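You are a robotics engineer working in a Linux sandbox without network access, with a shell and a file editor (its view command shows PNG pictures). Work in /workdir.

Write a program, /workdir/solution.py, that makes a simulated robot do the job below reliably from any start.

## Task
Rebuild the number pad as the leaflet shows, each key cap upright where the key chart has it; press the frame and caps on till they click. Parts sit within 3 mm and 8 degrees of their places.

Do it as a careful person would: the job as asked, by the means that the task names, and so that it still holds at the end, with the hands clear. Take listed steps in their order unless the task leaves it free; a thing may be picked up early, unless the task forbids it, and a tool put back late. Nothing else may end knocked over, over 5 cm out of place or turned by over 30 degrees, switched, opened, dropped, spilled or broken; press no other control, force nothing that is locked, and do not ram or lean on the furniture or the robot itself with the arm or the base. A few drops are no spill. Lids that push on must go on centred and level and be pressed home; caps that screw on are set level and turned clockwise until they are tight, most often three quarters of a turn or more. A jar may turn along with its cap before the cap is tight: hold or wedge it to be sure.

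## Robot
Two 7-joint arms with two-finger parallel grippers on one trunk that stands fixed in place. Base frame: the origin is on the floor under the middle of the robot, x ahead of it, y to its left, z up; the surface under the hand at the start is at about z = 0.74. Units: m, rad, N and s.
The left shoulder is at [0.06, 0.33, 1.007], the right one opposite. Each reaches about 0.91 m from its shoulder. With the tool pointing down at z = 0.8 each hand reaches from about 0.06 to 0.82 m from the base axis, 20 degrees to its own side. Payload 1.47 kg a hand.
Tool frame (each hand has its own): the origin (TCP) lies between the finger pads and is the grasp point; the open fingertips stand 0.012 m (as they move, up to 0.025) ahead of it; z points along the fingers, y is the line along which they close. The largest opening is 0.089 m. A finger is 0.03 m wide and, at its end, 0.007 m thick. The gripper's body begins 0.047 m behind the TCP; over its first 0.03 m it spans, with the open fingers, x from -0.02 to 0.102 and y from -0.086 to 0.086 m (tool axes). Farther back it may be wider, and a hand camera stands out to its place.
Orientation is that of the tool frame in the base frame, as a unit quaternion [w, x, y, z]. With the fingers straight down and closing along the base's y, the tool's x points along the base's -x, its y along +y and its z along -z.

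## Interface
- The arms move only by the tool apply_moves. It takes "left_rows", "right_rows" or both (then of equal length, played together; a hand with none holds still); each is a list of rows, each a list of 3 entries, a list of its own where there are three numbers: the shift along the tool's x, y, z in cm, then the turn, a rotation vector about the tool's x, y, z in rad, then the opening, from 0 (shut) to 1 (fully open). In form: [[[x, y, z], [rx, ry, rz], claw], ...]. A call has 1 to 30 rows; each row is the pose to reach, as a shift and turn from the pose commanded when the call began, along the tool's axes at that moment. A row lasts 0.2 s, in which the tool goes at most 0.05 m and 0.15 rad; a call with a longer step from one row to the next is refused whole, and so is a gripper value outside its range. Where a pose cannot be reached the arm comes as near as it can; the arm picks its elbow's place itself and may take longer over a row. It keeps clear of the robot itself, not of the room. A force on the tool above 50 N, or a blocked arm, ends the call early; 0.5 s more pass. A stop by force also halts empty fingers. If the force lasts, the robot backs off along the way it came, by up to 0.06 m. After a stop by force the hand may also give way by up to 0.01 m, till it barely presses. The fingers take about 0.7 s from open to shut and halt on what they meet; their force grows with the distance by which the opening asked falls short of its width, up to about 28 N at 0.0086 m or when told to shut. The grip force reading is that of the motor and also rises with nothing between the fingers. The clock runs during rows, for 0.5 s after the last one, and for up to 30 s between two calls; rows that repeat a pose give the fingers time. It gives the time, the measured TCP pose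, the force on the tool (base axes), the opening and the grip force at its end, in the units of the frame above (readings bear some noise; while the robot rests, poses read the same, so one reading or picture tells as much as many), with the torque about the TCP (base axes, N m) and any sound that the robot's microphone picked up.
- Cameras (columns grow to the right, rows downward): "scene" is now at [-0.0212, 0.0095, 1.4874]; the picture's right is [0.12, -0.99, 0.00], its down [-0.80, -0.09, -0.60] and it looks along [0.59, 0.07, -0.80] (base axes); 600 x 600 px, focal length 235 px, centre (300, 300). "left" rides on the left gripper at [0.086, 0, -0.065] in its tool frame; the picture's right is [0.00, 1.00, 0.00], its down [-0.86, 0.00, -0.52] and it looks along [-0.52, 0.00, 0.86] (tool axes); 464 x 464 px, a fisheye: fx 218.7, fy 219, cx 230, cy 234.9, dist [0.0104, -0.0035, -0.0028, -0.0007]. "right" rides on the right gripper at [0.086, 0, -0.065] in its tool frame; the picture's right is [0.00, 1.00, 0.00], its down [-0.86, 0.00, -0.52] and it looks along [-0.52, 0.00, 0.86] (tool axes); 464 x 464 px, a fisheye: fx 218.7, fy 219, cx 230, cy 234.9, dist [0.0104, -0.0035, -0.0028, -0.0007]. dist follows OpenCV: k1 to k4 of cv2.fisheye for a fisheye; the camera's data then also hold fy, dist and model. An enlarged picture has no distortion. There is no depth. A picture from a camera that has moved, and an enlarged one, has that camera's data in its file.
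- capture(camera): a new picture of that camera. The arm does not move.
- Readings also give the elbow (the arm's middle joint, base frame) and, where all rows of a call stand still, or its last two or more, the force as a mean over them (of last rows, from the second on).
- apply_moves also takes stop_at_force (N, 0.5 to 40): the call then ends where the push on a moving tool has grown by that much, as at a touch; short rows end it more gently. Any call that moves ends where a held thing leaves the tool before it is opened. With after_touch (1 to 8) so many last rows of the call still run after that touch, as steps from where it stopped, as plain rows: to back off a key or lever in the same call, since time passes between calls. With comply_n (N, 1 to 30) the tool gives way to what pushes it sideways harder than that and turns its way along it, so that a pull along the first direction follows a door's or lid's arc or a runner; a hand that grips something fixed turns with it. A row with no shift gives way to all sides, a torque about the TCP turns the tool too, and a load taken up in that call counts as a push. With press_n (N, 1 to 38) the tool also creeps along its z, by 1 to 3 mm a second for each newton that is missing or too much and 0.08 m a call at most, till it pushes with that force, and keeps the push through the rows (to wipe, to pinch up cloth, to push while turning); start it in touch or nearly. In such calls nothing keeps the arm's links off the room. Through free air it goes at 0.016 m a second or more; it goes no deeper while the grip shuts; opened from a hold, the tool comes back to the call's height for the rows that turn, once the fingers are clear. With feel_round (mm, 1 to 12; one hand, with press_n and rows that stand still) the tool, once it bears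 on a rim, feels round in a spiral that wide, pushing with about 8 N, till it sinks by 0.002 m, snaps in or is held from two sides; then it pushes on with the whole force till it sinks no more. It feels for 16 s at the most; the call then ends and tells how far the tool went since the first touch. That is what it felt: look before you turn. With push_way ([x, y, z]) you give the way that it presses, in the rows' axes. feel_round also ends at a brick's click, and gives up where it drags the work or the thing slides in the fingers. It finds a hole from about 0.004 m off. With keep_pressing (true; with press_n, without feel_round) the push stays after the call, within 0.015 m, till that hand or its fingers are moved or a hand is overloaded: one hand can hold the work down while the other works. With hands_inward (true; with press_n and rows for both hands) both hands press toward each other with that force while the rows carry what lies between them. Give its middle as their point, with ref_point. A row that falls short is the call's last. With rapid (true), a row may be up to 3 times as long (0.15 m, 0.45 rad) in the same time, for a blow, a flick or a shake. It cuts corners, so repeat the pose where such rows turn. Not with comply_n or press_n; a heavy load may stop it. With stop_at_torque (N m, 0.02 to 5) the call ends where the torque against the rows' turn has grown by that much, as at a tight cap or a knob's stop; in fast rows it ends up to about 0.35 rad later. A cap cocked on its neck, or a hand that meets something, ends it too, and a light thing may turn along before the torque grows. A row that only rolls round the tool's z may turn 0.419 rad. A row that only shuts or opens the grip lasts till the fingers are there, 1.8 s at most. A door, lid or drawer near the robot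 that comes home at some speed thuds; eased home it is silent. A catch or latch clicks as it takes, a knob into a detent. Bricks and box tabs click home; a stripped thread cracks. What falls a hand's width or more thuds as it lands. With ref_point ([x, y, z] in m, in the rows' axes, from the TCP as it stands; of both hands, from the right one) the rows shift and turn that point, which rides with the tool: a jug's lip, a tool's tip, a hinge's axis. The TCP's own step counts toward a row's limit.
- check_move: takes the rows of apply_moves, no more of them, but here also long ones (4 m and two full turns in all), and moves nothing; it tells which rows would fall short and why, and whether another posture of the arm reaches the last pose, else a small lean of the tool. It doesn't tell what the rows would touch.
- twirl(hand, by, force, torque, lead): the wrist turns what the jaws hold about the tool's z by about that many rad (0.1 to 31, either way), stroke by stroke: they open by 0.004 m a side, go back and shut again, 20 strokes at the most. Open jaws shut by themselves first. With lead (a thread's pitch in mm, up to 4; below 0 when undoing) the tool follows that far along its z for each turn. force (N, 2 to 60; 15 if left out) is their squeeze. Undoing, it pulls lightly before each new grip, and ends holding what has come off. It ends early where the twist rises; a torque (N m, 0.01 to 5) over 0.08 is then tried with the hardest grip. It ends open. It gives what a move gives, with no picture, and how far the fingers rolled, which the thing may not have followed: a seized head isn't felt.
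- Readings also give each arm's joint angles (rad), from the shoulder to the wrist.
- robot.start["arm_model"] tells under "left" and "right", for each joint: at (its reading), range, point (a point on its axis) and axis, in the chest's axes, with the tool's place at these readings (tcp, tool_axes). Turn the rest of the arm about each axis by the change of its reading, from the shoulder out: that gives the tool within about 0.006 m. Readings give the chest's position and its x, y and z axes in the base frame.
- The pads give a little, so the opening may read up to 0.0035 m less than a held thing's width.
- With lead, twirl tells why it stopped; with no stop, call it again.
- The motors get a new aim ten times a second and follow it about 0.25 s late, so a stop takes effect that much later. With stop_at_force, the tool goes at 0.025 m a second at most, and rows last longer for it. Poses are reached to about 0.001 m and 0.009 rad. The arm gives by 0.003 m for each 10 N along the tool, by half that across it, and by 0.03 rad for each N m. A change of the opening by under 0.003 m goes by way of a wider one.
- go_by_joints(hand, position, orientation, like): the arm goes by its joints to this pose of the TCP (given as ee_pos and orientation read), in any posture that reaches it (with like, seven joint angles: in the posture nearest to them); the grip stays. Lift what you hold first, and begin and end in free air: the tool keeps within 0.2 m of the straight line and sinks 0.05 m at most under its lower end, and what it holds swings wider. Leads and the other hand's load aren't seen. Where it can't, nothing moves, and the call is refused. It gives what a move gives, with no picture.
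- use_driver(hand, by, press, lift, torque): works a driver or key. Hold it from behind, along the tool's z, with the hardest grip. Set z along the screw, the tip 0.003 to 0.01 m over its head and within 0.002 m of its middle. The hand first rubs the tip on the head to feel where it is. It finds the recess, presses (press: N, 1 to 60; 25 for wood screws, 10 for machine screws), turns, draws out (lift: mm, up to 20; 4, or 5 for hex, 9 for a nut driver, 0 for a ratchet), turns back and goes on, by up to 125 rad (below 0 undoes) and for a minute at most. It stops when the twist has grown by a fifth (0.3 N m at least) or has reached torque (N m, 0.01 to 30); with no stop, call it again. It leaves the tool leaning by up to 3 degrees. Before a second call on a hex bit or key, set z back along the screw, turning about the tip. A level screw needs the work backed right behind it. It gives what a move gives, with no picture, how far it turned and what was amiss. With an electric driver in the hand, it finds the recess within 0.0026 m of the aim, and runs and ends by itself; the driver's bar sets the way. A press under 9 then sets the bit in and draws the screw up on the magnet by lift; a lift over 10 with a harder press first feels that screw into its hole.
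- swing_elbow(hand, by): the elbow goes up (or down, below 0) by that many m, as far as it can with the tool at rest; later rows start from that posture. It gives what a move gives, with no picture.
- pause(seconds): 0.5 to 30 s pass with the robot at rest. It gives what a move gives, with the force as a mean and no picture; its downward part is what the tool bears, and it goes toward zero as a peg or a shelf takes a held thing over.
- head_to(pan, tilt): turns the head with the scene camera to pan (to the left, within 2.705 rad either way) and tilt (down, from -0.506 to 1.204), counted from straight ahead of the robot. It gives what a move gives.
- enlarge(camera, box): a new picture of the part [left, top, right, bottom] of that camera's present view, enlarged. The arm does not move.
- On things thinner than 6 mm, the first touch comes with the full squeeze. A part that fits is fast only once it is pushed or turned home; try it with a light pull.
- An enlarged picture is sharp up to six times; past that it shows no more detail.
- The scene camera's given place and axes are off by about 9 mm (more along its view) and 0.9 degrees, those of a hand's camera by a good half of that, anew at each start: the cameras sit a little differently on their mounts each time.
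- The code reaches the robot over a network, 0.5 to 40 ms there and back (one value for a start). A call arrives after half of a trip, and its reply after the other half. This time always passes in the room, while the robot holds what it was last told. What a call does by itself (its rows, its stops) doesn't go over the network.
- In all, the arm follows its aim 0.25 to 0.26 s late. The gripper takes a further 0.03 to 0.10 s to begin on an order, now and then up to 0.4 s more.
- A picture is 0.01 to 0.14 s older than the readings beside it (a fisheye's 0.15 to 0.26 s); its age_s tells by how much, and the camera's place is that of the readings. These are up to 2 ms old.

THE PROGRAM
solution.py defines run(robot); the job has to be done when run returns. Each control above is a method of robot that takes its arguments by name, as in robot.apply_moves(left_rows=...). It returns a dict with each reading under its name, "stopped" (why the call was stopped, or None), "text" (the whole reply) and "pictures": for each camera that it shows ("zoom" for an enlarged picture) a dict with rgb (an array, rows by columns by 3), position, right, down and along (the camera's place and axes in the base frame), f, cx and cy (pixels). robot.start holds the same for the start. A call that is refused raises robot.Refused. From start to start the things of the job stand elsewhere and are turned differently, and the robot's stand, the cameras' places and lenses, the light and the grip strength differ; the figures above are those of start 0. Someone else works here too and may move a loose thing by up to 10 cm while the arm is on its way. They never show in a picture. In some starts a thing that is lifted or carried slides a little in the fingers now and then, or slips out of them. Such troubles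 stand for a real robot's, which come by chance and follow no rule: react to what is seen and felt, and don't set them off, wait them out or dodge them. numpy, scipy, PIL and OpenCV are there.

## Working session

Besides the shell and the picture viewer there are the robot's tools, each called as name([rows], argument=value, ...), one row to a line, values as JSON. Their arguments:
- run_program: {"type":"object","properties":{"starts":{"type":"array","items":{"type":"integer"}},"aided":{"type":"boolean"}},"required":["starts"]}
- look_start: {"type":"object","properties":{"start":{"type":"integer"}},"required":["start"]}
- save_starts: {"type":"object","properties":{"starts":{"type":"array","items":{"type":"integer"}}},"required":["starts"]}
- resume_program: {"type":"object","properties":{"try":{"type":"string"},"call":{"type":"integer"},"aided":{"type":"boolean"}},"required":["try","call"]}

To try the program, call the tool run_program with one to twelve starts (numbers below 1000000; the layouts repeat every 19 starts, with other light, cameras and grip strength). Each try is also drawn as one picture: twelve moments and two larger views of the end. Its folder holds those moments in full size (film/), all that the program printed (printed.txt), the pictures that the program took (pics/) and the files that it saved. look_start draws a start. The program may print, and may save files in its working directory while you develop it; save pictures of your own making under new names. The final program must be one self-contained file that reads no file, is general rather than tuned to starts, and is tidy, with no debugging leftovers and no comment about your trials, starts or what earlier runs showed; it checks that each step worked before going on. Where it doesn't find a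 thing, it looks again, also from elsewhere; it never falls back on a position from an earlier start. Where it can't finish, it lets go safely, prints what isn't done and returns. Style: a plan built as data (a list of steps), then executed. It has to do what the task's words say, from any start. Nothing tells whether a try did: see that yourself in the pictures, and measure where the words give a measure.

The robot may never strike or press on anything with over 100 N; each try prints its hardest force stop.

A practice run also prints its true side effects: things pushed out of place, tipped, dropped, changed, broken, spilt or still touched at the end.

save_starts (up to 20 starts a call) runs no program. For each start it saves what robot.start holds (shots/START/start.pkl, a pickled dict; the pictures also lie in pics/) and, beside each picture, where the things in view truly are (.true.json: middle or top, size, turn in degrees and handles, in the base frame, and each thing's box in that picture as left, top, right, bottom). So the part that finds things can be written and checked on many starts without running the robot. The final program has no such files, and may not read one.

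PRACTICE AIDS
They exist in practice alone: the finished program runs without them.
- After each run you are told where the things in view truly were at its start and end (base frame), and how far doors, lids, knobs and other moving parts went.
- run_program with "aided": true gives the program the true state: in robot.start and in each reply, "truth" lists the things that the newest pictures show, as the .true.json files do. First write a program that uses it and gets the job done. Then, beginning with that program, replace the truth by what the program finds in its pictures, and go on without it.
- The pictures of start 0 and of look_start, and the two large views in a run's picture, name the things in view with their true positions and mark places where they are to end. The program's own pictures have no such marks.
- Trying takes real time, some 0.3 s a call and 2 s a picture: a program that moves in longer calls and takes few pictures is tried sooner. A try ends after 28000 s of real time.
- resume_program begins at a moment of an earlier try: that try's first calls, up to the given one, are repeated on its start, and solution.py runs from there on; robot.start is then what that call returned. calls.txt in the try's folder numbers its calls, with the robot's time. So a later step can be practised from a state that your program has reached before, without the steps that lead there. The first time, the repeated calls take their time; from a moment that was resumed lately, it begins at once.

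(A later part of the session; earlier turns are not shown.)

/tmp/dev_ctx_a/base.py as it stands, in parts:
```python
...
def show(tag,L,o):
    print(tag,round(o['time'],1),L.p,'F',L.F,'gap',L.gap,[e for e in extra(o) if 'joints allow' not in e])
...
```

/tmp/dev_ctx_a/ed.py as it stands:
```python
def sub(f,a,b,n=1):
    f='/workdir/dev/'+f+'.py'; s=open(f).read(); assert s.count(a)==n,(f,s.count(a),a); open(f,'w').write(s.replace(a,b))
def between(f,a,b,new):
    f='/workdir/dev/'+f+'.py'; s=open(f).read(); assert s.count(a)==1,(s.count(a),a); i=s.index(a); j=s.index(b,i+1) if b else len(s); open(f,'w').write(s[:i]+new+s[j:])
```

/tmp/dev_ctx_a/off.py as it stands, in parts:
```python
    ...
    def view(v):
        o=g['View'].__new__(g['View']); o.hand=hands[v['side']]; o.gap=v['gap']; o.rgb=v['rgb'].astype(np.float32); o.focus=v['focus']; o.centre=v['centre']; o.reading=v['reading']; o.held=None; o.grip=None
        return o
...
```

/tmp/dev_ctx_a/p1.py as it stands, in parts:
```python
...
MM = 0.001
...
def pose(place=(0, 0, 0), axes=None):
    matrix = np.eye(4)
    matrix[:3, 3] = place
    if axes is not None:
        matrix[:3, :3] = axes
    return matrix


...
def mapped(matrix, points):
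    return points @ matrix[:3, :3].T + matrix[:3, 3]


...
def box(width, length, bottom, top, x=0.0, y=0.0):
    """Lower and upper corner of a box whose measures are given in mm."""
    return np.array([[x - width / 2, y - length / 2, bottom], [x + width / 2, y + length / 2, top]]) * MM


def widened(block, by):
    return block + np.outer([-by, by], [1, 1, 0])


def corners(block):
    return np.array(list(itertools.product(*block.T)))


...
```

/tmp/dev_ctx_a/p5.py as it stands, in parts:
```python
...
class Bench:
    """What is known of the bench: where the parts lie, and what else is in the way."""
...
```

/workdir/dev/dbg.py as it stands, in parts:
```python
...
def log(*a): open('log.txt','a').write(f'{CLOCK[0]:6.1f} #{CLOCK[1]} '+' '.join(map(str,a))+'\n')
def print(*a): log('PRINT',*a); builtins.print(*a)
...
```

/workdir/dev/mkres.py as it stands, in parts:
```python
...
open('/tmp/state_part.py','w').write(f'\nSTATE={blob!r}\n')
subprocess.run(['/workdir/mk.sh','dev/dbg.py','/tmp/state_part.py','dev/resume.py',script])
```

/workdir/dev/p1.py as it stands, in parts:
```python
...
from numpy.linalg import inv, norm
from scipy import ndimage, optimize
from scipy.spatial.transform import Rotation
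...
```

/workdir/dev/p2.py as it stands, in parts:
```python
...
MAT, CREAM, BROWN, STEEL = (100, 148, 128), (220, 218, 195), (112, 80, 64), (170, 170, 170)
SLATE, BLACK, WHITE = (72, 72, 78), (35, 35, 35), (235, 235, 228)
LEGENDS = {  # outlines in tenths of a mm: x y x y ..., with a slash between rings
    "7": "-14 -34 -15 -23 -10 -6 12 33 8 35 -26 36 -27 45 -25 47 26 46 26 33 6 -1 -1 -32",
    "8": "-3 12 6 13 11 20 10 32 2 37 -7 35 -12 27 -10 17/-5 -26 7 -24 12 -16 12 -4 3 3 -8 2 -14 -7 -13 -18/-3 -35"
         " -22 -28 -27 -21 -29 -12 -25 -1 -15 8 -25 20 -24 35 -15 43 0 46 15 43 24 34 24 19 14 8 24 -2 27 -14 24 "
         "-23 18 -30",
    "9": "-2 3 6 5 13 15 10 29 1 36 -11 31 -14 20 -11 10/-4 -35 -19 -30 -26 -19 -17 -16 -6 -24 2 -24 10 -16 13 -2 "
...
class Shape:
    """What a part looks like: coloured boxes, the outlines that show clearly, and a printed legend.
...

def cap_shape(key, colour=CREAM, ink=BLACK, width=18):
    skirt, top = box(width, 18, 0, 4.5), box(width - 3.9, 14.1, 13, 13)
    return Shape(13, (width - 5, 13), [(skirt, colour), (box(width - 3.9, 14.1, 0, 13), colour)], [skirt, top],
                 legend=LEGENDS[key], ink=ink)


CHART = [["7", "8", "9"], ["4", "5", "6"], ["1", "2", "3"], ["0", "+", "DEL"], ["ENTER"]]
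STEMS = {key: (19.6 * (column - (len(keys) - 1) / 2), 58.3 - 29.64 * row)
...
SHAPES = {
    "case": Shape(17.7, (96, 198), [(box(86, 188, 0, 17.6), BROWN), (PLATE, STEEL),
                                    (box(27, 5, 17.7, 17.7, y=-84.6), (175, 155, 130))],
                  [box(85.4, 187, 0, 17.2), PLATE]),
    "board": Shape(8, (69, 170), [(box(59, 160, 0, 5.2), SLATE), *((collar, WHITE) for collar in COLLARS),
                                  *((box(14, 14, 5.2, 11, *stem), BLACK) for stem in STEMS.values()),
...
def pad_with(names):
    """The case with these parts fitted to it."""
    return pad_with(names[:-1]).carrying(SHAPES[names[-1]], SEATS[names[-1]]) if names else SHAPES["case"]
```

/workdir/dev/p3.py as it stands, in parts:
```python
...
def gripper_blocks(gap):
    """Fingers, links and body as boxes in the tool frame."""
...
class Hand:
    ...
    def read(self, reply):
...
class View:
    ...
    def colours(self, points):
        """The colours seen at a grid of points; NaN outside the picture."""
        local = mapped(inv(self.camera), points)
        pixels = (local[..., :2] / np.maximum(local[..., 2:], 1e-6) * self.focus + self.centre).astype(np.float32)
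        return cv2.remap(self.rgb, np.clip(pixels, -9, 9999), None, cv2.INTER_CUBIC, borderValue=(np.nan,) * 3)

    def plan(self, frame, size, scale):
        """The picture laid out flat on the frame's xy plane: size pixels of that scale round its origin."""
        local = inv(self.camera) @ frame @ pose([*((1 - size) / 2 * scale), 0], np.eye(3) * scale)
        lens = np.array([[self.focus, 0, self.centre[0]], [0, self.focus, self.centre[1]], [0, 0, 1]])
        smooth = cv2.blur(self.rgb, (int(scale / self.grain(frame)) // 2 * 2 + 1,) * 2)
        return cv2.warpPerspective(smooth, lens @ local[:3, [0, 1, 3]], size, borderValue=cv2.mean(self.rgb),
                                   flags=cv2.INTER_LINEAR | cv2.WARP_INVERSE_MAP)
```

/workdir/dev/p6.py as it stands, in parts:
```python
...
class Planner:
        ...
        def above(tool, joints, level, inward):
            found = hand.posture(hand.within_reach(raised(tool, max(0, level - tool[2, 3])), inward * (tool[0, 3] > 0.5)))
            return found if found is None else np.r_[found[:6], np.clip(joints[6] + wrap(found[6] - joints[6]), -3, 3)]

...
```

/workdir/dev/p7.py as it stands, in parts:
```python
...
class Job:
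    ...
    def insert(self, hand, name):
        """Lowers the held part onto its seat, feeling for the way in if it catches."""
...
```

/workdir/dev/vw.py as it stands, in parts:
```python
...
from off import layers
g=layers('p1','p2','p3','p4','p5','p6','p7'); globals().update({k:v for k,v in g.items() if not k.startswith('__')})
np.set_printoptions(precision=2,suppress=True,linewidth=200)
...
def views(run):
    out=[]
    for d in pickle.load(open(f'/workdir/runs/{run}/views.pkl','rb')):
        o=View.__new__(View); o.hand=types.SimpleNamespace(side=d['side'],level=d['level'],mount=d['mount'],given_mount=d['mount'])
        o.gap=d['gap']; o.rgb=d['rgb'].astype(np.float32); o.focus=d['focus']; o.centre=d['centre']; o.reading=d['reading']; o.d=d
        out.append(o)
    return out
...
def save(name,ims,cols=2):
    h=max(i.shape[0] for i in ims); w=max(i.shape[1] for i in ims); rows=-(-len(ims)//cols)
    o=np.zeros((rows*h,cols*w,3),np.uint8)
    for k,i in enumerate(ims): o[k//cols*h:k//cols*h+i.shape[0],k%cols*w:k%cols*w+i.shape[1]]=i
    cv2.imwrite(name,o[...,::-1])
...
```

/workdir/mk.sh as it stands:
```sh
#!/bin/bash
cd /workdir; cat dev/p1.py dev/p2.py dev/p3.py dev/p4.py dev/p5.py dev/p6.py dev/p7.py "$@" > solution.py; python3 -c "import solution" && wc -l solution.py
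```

View /tmp/o.png

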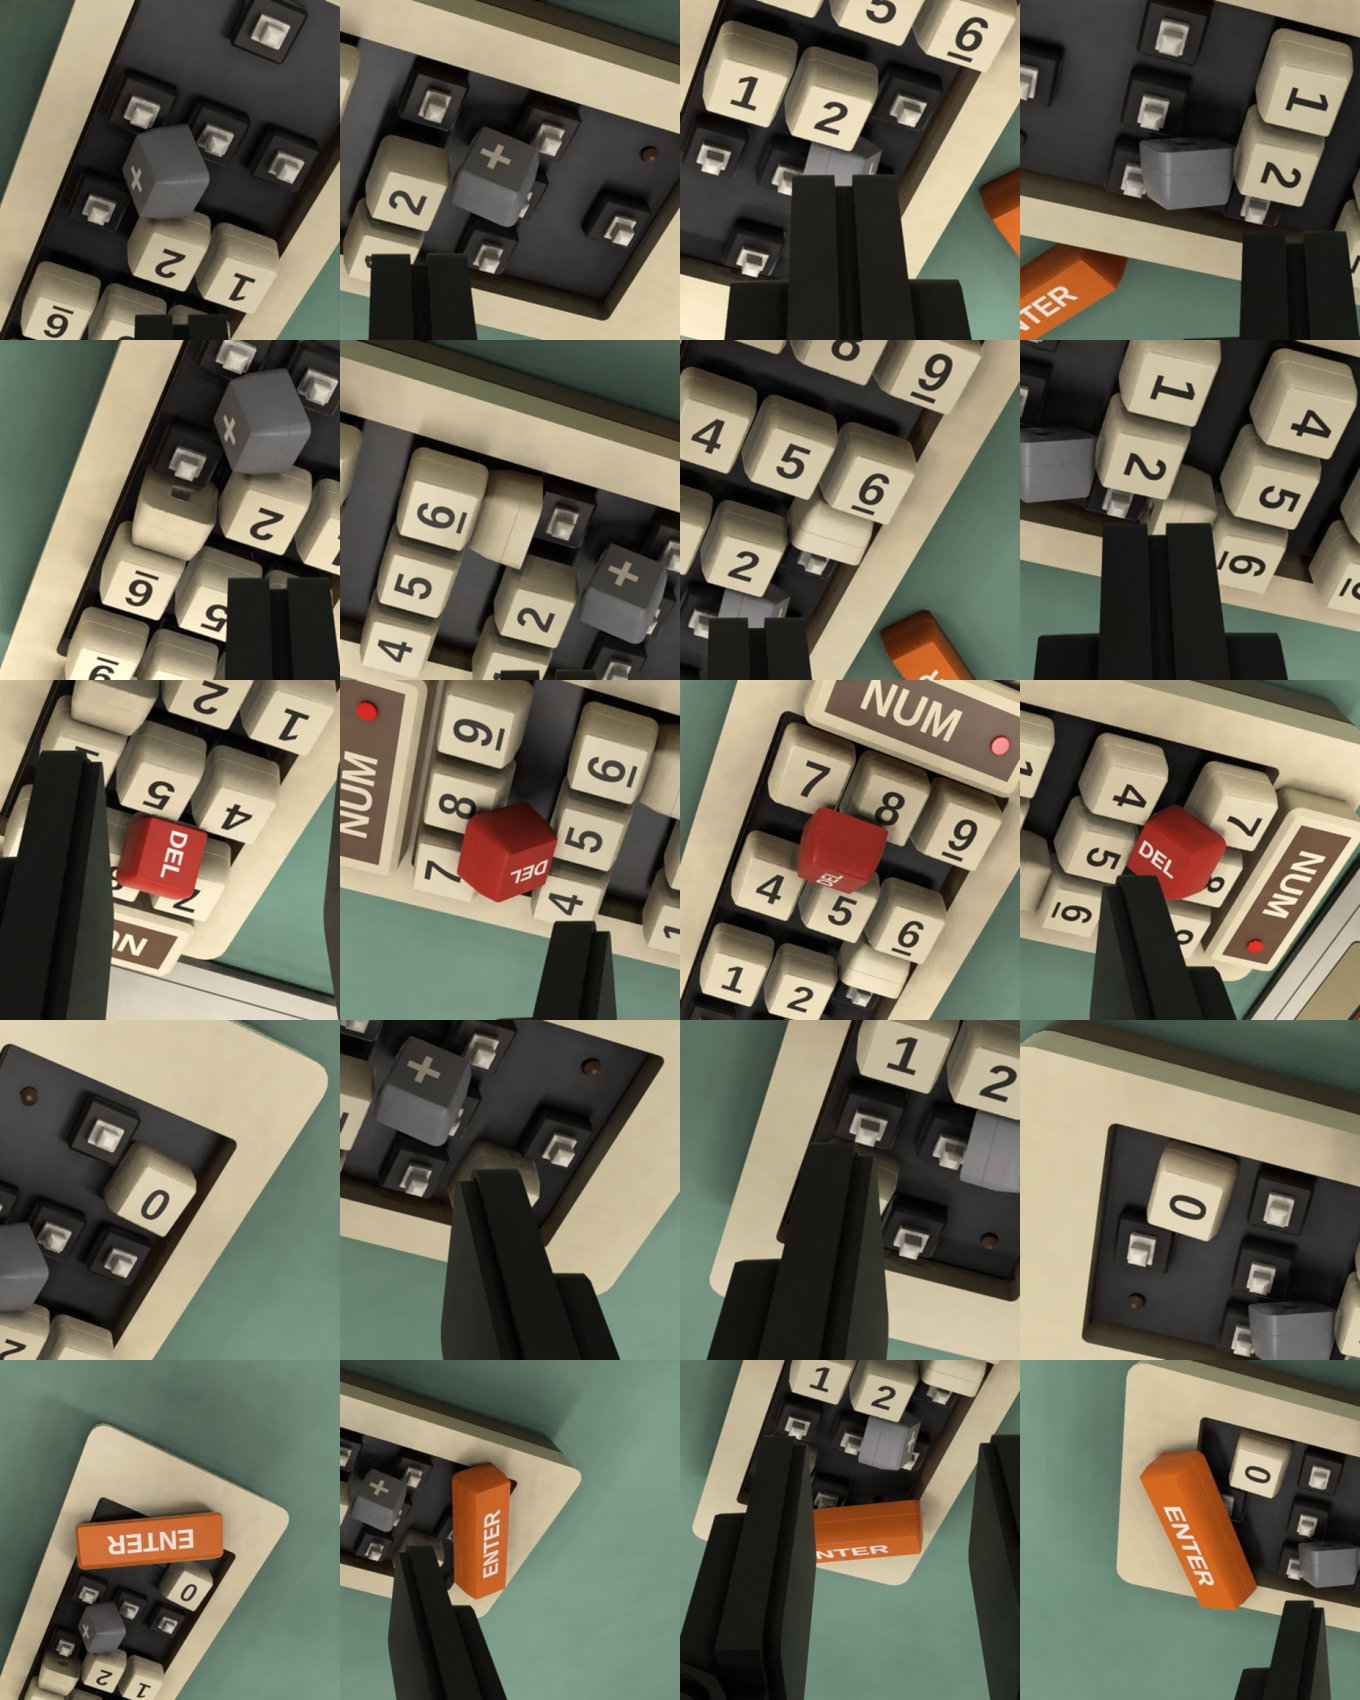

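View /tmp/o2.png

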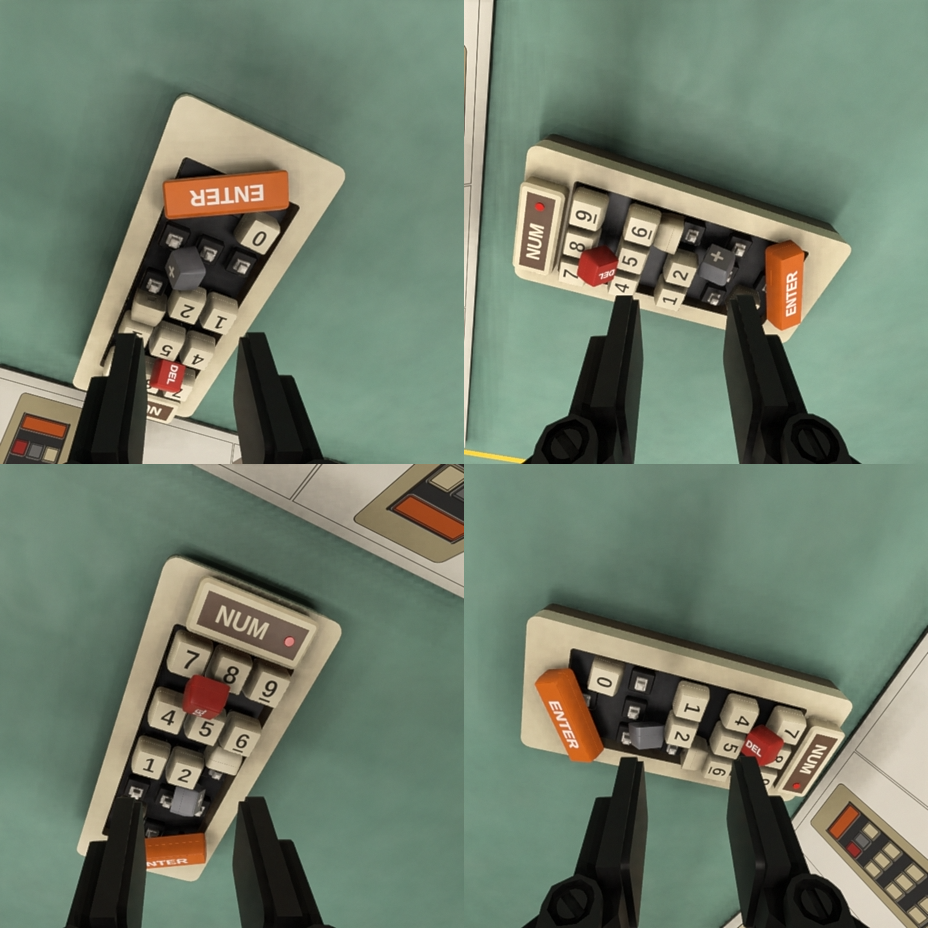

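```bash
cd /workdir && cat > /tmp/f.py <<'EOF'
import sys; sys.path.insert(0,'/workdir/dev')
from ed import *
between('p2','def cap_shape','CHART = ','''def cap_shape(key, colour=CREAM, ink=BLACK, width=18):
    steps = [box(width - 3.9 * part, 18 - 3.9 * part, 0, 4.5 + 8.5 * part) for part in np.linspace(0, 1, 4)]
    return Shape(13, (width - 5, 13), [(step, colour) for step in steps], [steps[0], box(width - 3.9, 14.1, 13, 13)],
                 legend=LEGENDS[key], ink=ink)


''')
sub('p1','from scipy import ndimage, optimize','from scipy import ndimage, optimize, spatial')
EOF
python3 /tmp/f.py; cat dev/off.py | head -20; cat > dev/p5b.py <<'EOF'


# ------------------------------------------------------------------------------------ fallen parts

GRID = 0.5 * MM
TINTS = np.array([[1 / 3, 1 / 3, 1 / 3], [-1, 1, 0], [0, 1, -1]])  # brightness and two hues, from log colours


def tints(colours):
    return np.log(np.maximum(colours, 0) + 12.0) @ TINTS.T


class Terrain:
    """Height and colour of the known parts round a point, as seen from straight above."""

    def __init__(self, bench, middle, half=0.2):
        self.corner, size = middle[:2] - half, int(2 * half / GRID)
        self.heights, self.labels = np.zeros((size, size), np.float32), np.zeros((size, size), np.uint8)
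        pieces = [(mapped(place, corners(block)), colour)
                  for name, place in bench.places.items() for block, colour in bench.shapes[name].boxes]
        self.colours = [MAT, *sorted({colour for _, colour in pieces})]
        for points, colour in sorted(pieces, key=lambda piece: piece[0][:, 2].max()):
            outline = cv2.convexHull(np.round((points[:, :2] - self.corner) / GRID * 16).astype(np.int32))
            cv2.fillConvexPoly(self.heights, outline, points[:, 2].max(), shift=4)
            cv2.fillConvexPoly(self.labels, outline, self.colours.index(colour), shift=4)
        self.cores = ndimage.minimum_filter(self.heights, 5)

    def under(self, points, layer):
        cells = np.clip((points[..., :2] - self.corner) / GRID + 0.5, 0, len(layer) - 1).astype(int)
        return layer[cells[..., 1], cells[..., 0]]

    def seen_in(self, view):
        """For each pixel of the view, the height and the label of what it should show."""
        heights, labels = np.zeros(view.rgb.shape[:2], np.float32), np.zeros(view.rgb.shape[:2], np.uint8)
        for level in np.arange(MM, self.heights.max() + MM / 2, MM):
            cut = np.where(self.heights > level - MM / 2, self.labels, 0).astype(np.uint8)
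            cut = cv2.warpPerspective(cut, view.projection(pose((*self.corner, level), np.eye(3) * GRID))[:, [0, 1, 3]],
                                      heights.shape[::-1], flags=cv2.INTER_NEAREST)
            heights[cut > 0], labels[cut > 0] = level, cut[cut > 0]
        for block in gripper_blocks(view.gap)[3:]:
            pixels = np.c_[corners(widened(block, 2 * MM)), np.ones(8)] @ view.projection(view.tool).T
            cv2.fillConvexPoly(heights, cv2.convexHull((pixels[:, :2] / pixels[:, 2:]).astype(np.int32)), 1.0)
        return heights, labels


def evidence(views, terrain, colour):
    """For each view, the height of what each pixel should show, and how much rather it looks like this colour."""
    heights, labels = map(np.array, zip(*map(terrain.seen_in, views)))
    seen = tints(np.array([cv2.GaussianBlur(view.rgb, (0, 0), 0.7) for view in views]))
    step, low = np.array([0.15, 0.04, 0.04]), np.array([2.4, -2, -1])
    bins = np.clip((seen - low) / step, 0, [23, 74, 74]).astype(int)
    common = max(set(terrain.colours) & {MAT, CREAM}, key=sum)
    light = np.median(seen[(labels == terrain.colours.index(common)) & (heights < 1)], axis=0) - tints(np.array(common))
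    expected = tints(np.array(colour))
    spread = np.array([0.4, *[0.06 + 0.2 * norm(expected[1:])] * 2])
    likely = np.exp(-(((seen - expected - light) / spread) ** 2).sum(-1) / 2) / (spread.prod() * (2 * np.pi) ** 1.5)
    odds = np.zeros(labels.shape, np.float32)
    for label, other in enumerate(terrain.colours):
        where = (labels == label) & (heights < 1)
        if other != colour and where.any():
            counts = np.zeros((24, 75, 75))
            np.add.at(counts, tuple(bins[where].T), 1 / where.sum() / step.prod())
            usual = ndimage.gaussian_filter(counts, 1)[tuple(bins[where].T)]
            odds[where] = np.clip(np.log((likely[where] + 0.05) / (usual + 0.05)), -1.5, 1.5)
    return heights, odds
EOF
python3 - <<'EOF'
import sys; sys.path.insert(0,'/workdir/dev')
from ed import *
between('p3','    def plan(self','        smooth =','''    def projection(self, frame):
        """The 3 x 4 matrix that takes points in that frame to pixels."""
        lens = np.array([[self.focus, 0, self.centre[0]], [0, self.focus, self.centre[1]], [0, 0, 1]])
        return lens @ (inv(self.camera) @ frame)[:3]

    def plan(self, frame, size, scale):
        """The picture laid out flat on the frame's xy plane: size pixels of that scale round its origin."""
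        mapping = self.projection(frame @ pose([*((1 - size) / 2 * scale), 0], np.eye(3) * scale))
''')
sub('p3','smooth, lens @ local[:3, [0, 1, 3]], size','smooth, mapping[:, [0, 1, 3]], size')
sub('vw',"'p5','p6'","'p5','p5b','p6'")
s=open('/workdir/mk.sh').read().replace('dev/p5.py','dev/p5.py dev/p5b.py'); open('/workdir/mk.sh','w').write(s)
EOF
cat > dev/st.py <<'EOF'
"""stray test cases"""
from vw import *
def cases(run,kind='wide'):
    V=[v for v in views(run) if v.d.get('kind')==kind]
    for i in range(0,len(V),4):
        W=V[i:i+4]; d=W[0].d; b=Bench(); b.places=dict(d['places']); b.shapes['case']=pad_with(tuple(d['fitted']))
        yield d['stray'],W,b,d['truth']
EOF
cat > /tmp/a.py <<'EOF'
import sys,time; sys.path.insert(0,'/workdir/dev')
from st import *
ims=[]
for name,W,b,t in cases('025_start51'):
    t0=time.time(); T=Terrain(b,b.places['case'][:3,3]); H,O=evidence(W,T,SHAPES[name].boxes[0][1]); print(time.time()-t0)
    for h,o in zip(H,O):
        im=np.stack([np.clip(o/1.5,0,1)*255,np.clip(h/0.045,0,1)*120,np.clip(-o/1.5,0,1)*160],-1).astype(np.uint8); ims.append(cv2.resize(im,(340,340),interpolation=cv2.INTER_AREA))
save('/tmp/o.png',ims[:16],4)
EOF
python3 /tmp/a.py
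```

```text
"""offline helpers: load the layers and the collected data"""
import pickle,glob,sys,time,types
import numpy as np,cv2
np.set_printoptions(precision=4,suppress=True,linewidth=160)
def layers(*names):
    g={'__name__':'sol'}
    for n in names: exec(compile(open(f'/workdir/dev/{n}.py').read(),f'/workdir/dev/{n}.py','exec'),g)
    return g
RUNS=sorted(glob.glob('/workdir/runs/01[56]_start*/data.pkl'),key=lambda p:int(p.split('start')[1].split('/')[0]))
def sid(p): return int(p.split('start')[1].split('/')[0])
def load(g,path):
    d=pickle.load(open(path,'rb'))
    hands={s:types.SimpleNamespace(side=s,level=d['level'][s],mount=d['mount'][s].copy(),given_mount=d['mount'][s].copy(),held=None,grip=None) for s in d['mount']}
    def view(v):
        o=g['View'].__new__(g['View']); o.hand=hands[v['side']]; o.gap=v['gap']; o.rgb=v['rgb'].astype(np.float32); o.focus=v['focus']; o.centre=v['centre']; o.reading=v['reading']; o.held=None; o.grip=None
        return o
    return types.SimpleNamespace(hands=hands,tiles={s:[view(v) for v in vs] for s,vs in d['tiles'].items()},cal={s:[view(v) for v in vs] for s,vs in d['cal'].items()},caps=[(t,view(v)) for t,v in d['caps']],truth=d['truth'])
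def edge_report(g,view,shape,P,reach=1.2e-3,screens=()):
    """signed offsets (mm, outward) of the strongest edge near each model edge point"""
    from scipy import ndimage
0.6911115646362305
0.7229735851287842
0.76580810546875
0.7128086090087891
0.5886969566345215
```

View /tmp/o.png

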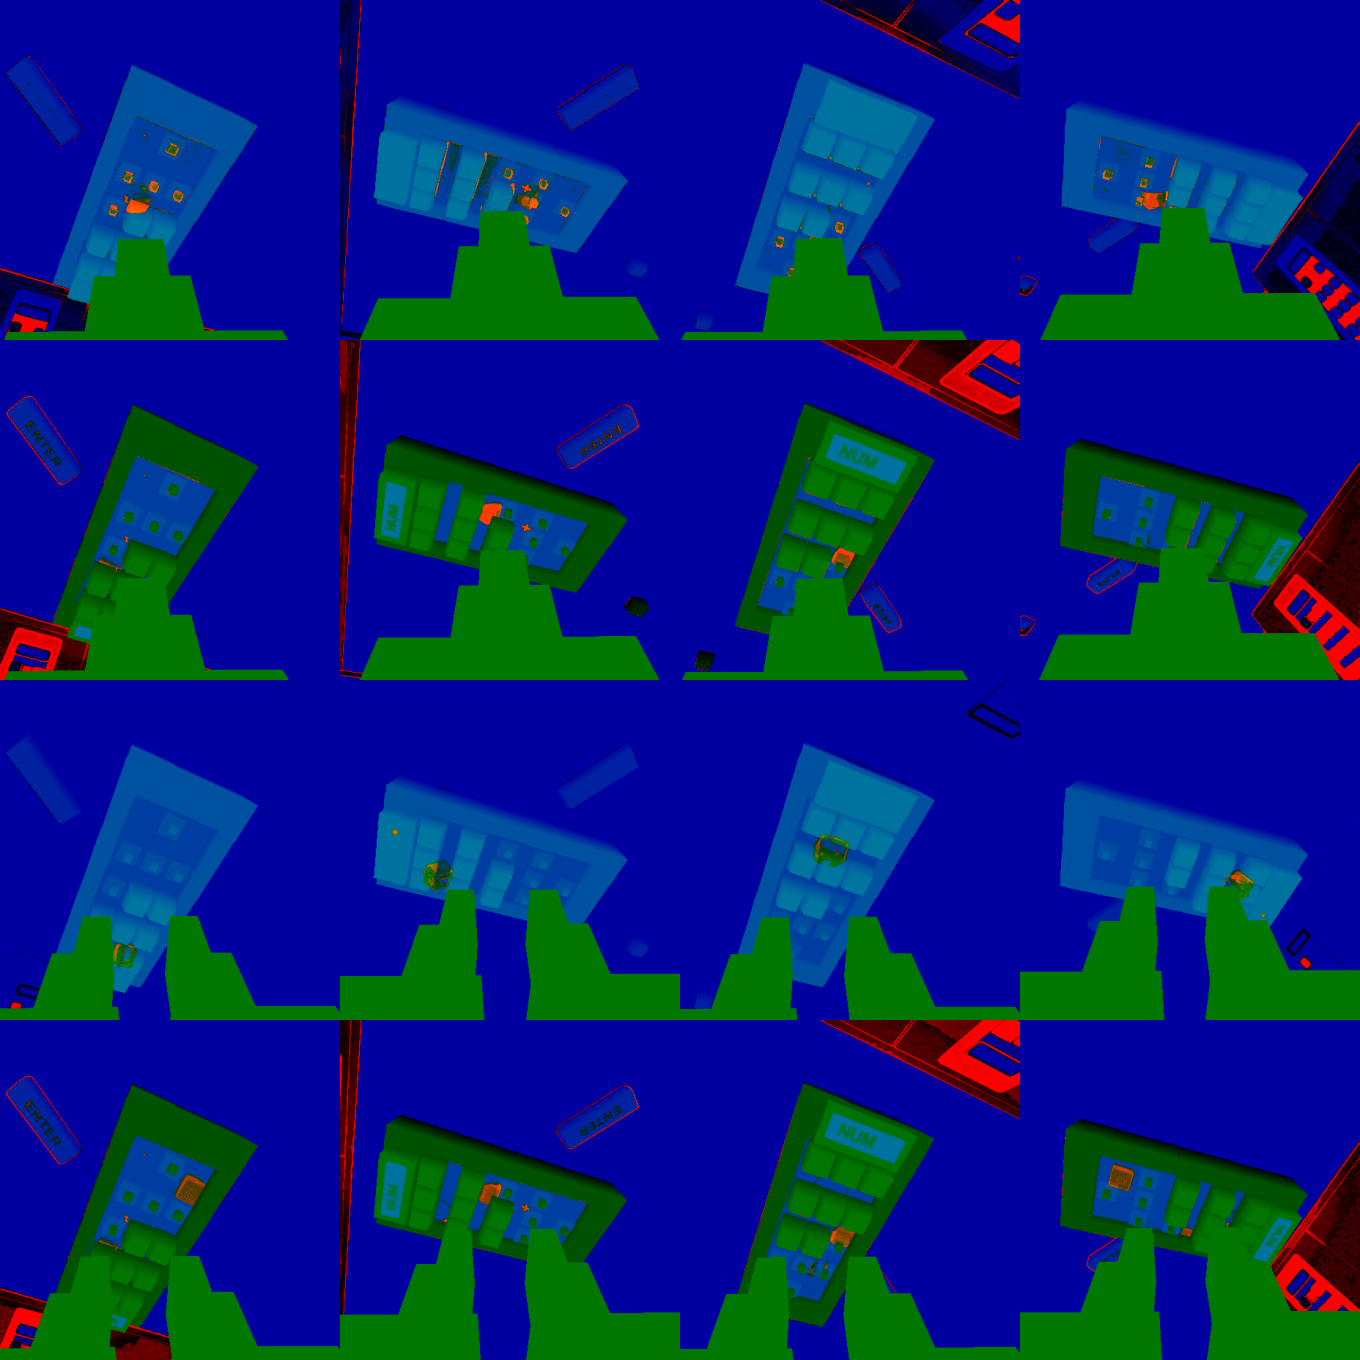

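```bash
cd /workdir && ls -la . dev runs | head -120 && wc -l dev/p*.py && cat mk.sh
```

```text
.:
total 128
drwxr-xr-x  7 agent agent  4096 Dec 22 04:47 .
drwxr-xr-x 22 root  root   4096 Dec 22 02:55 ..
drwxr-xr-x  2 agent agent  4096 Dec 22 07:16 dev
-rw-r--r--  1 agent agent   263 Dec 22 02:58 lib0.py
-rwxr-xr-x  1 agent agent   180 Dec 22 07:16 mk.sh
-rw-r--r--  1 agent agent   457 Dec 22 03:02 mont.py
drwxr-xr-x  2 agent agent  4096 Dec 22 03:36 pics
-rwxr-xr-x  1 agent agent    63 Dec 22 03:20 pr.sh
drwxr-xr-x 68 agent agent  4096 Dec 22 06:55 runs
drwxr-xr-x 21 agent agent  4096 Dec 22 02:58 shots
-rw-r--r--  1 agent agent 85065 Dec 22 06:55 solution.py
drwxr-xr-x  3 agent agent  4096 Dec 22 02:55 start0

dev:
total 1772
drwxr-xr-x 2 agent agent    4096 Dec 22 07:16 .
drwxr-xr-x 7 agent agent    4096 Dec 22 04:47 ..
-rw-r--r-- 1 agent agent    8413 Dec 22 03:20 base.py
-rw-r--r-- 1 agent agent    4793 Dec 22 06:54 dbg.py
-rw-r--r-- 1 agent agent    1623 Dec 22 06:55 e_drop.py
-rw-r--r-- 1 agent agent     336 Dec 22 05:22 ed.py
-rw-r--r-- 1 agent agent    1608 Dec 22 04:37 keys.pkl
-rw-r--r-- 1 agent agent    3047 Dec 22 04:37 legends.txt
-rw-r--r-- 1 agent agent    1575 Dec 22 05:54 mkres.py
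-rw-r--r-- 1 agent agent    5752 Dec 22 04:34 mounts.pkl
-rw-r--r-- 1 agent agent    1986 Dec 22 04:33 off.py
-rw-r--r-- 1 agent agent    4229 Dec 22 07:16 p1.py
-rw-r--r-- 1 agent agent    8962 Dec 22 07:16 p2.py
-rw-r--r-- 1 agent agent   12938 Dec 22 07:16 p3.py
-rw-r--r-- 1 agent agent    6436 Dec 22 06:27 p4.py
-rw-r--r-- 1 agent agent    4874 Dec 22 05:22 p5.py
-rw-r--r-- 1 agent agent    3827 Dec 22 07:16 p5b.py
-rw-r--r-- 1 agent agent    8943 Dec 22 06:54 p6.py
-rw-r--r-- 1 agent agent   23082 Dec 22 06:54 p7.py
-rw-r--r-- 1 agent agent    1098 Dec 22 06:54 resume.py
-rw-r--r-- 1 agent agent     310 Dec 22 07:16 st.py
-rw-r--r-- 1 agent agent    3288 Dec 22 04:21 t_collect.py
-rw-r--r-- 1 agent agent     990 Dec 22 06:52 tr.py
-rw-r--r-- 1 agent agent    2279 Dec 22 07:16 vw.py
-rw-r--r-- 1 agent agent 1637337 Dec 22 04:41 worlds.pkl

runs:
total 272
drwxr-xr-x 68 agent agent 4096 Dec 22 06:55 .
drwxr-xr-x  7 agent agent 4096 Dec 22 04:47 ..
drwxr-xr-x  4 agent agent 4096 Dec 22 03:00 002_start0
drwxr-xr-x  4 agent agent 4096 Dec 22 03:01 003_start0
drwxr-xr-x  4 agent agent 4096 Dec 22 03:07 004_start0
drwxr-xr-x  4 agent agent 4096 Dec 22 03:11 005_start0
drwxr-xr-x  4 agent agent 4096 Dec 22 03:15 006_start0
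drwxr-xr-x  4 agent agent 4096 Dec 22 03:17 007_start0
drwxr-xr-x  4 agent agent 4096 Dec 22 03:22 008_start0
drwxr-xr-x  4 agent agent 4096 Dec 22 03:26 009_start0
drwxr-xr-x  4 agent agent 4096 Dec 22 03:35 010_start0
drwxr-xr-x  4 agent agent 4096 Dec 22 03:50 011_start0
drwxr-xr-x  4 agent agent 4096 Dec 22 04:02 012_start21
drwxr-xr-x  4 agent agent 4096 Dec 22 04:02 012_start3
drwxr-xr-x  4 agent agent 4096 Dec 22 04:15 013_start12
drwxr-xr-x  4 agent agent 4096 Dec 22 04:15 013_start3
drwxr-xr-x  4 agent agent 4096 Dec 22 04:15 013_start4
drwxr-xr-x  4 agent agent 4096 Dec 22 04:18 014_start12
drwxr-xr-x  4 agent agent 4096 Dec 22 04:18 014_start20
drwxr-xr-x  4 agent agent 4096 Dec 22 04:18 014_start21
drwxr-xr-x  4 agent agent 4096 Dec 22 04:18 014_start3
drwxr-xr-x  4 agent agent 4096 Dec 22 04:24 015_start19
drwxr-xr-x  4 agent agent 4096 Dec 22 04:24 015_start20
drwxr-xr-x  4 agent agent 4096 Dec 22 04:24 015_start21
drwxr-xr-x  4 agent agent 4096 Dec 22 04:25 015_start22
drwxr-xr-x  4 agent agent 4096 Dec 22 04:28 016_start23
drwxr-xr-x  4 agent agent 4096 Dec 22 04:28 016_start24
drwxr-xr-x  4 agent agent 4096 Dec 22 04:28 016_start25
drwxr-xr-x  4 agent agent 4096 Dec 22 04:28 016_start26
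drwxr-xr-x  4 agent agent 4096 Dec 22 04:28 016_start27
drwxr-xr-x  4 agent agent 4096 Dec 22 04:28 016_start28
drwxr-xr-x  4 agent agent 4096 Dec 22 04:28 016_start29
drwxr-xr-x  4 agent agent 4096 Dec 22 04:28 016_start3
drwxr-xr-x  4 agent agent 4096 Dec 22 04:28 016_start30
drwxr-xr-x  4 agent agent 4096 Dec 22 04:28 016_start31
drwxr-xr-x  4 agent agent 4096 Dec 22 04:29 016_start36
drwxr-xr-x  4 agent agent 4096 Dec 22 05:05 017_start23
drwxr-xr-x  4 agent agent 4096 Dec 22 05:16 017_start28
drwxr-xr-x  4 agent agent 4096 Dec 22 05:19 018_start0
drwxr-xr-x  4 agent agent 4096 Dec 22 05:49 019_start38
drwxr-xr-x  4 agent agent 4096 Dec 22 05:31 019_start39
drwxr-xr-x  4 agent agent 4096 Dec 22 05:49 019_start40
drwxr-xr-x  4 agent agent 4096 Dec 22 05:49 019_start41
drwxr-xr-x  4 agent agent 4096 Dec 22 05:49 019_start42
drwxr-xr-x  4 agent agent 4096 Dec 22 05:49 019_start43
drwxr-xr-x  4 agent agent 4096 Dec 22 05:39 019_start44
drwxr-xr-x  4 agent agent 4096 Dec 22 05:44 019_start45
drwxr-xr-x  4 agent agent 4096 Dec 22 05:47 019_start46
drwxr-xr-x  4 agent agent 4096 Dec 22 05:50 019_start47
drwxr-xr-x  4 agent agent 4096 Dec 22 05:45 019_start50
drwxr-xr-x  4 agent agent 4096 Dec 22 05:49 019_start55
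drwxr-xr-x  4 agent agent 4096 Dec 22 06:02 020_start50
drwxr-xr-x  4 agent agent 4096 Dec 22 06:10 021_start50
drwxr-xr-x  4 agent agent 4096 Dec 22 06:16 022_start38
drwxr-xr-x  4 agent agent 4096 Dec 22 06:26 023_start46
drwxr-xr-x  4 agent agent 4096 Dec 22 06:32 024_start39
drwxr-xr-x  4 agent agent 4096 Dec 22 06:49 024_start42
drwxr-xr-x  4 agent agent 4096 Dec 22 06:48 024_start45
drwxr-xr-x  4 agent agent 4096 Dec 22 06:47 024_start47
drwxr-xr-x  4 agent agent 4096 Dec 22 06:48 024_start48
drwxr-xr-x  4 agent agent 4096 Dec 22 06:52 024_start49
drwxr-xr-x  4 agent agent 4096 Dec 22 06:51 024_start50
drwxr-xr-x  4 agent agent 4096 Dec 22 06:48 024_start51
drwxr-xr-x  4 agent agent 4096 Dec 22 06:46 024_start52
drwxr-xr-x  4 agent agent 4096 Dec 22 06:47 024_start53
drwxr-xr-x  4 agent agent 4096 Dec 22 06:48 024_start54
drwxr-xr-x  4 agent agent 4096 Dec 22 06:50 024_start56
drwxr-xr-x  4 agent agent 4096 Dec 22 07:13 025_start51
  135 dev/p1.py
  135 dev/p2.py
  257 dev/p3.py
  110 dev/p4.py
   92 dev/p5.py
   65 dev/p5b.py
  153 dev/p6.py
  457 dev/p7.py
 1404 total
#!/bin/bash
cd /workdir; cat dev/p1.py dev/p2.py dev/p3.py dev/p4.py dev/p5.py dev/p5b.py dev/p6.py dev/p7.py "$@" > solution.py; python3 -c "import solution" && wc -l solution.py
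```

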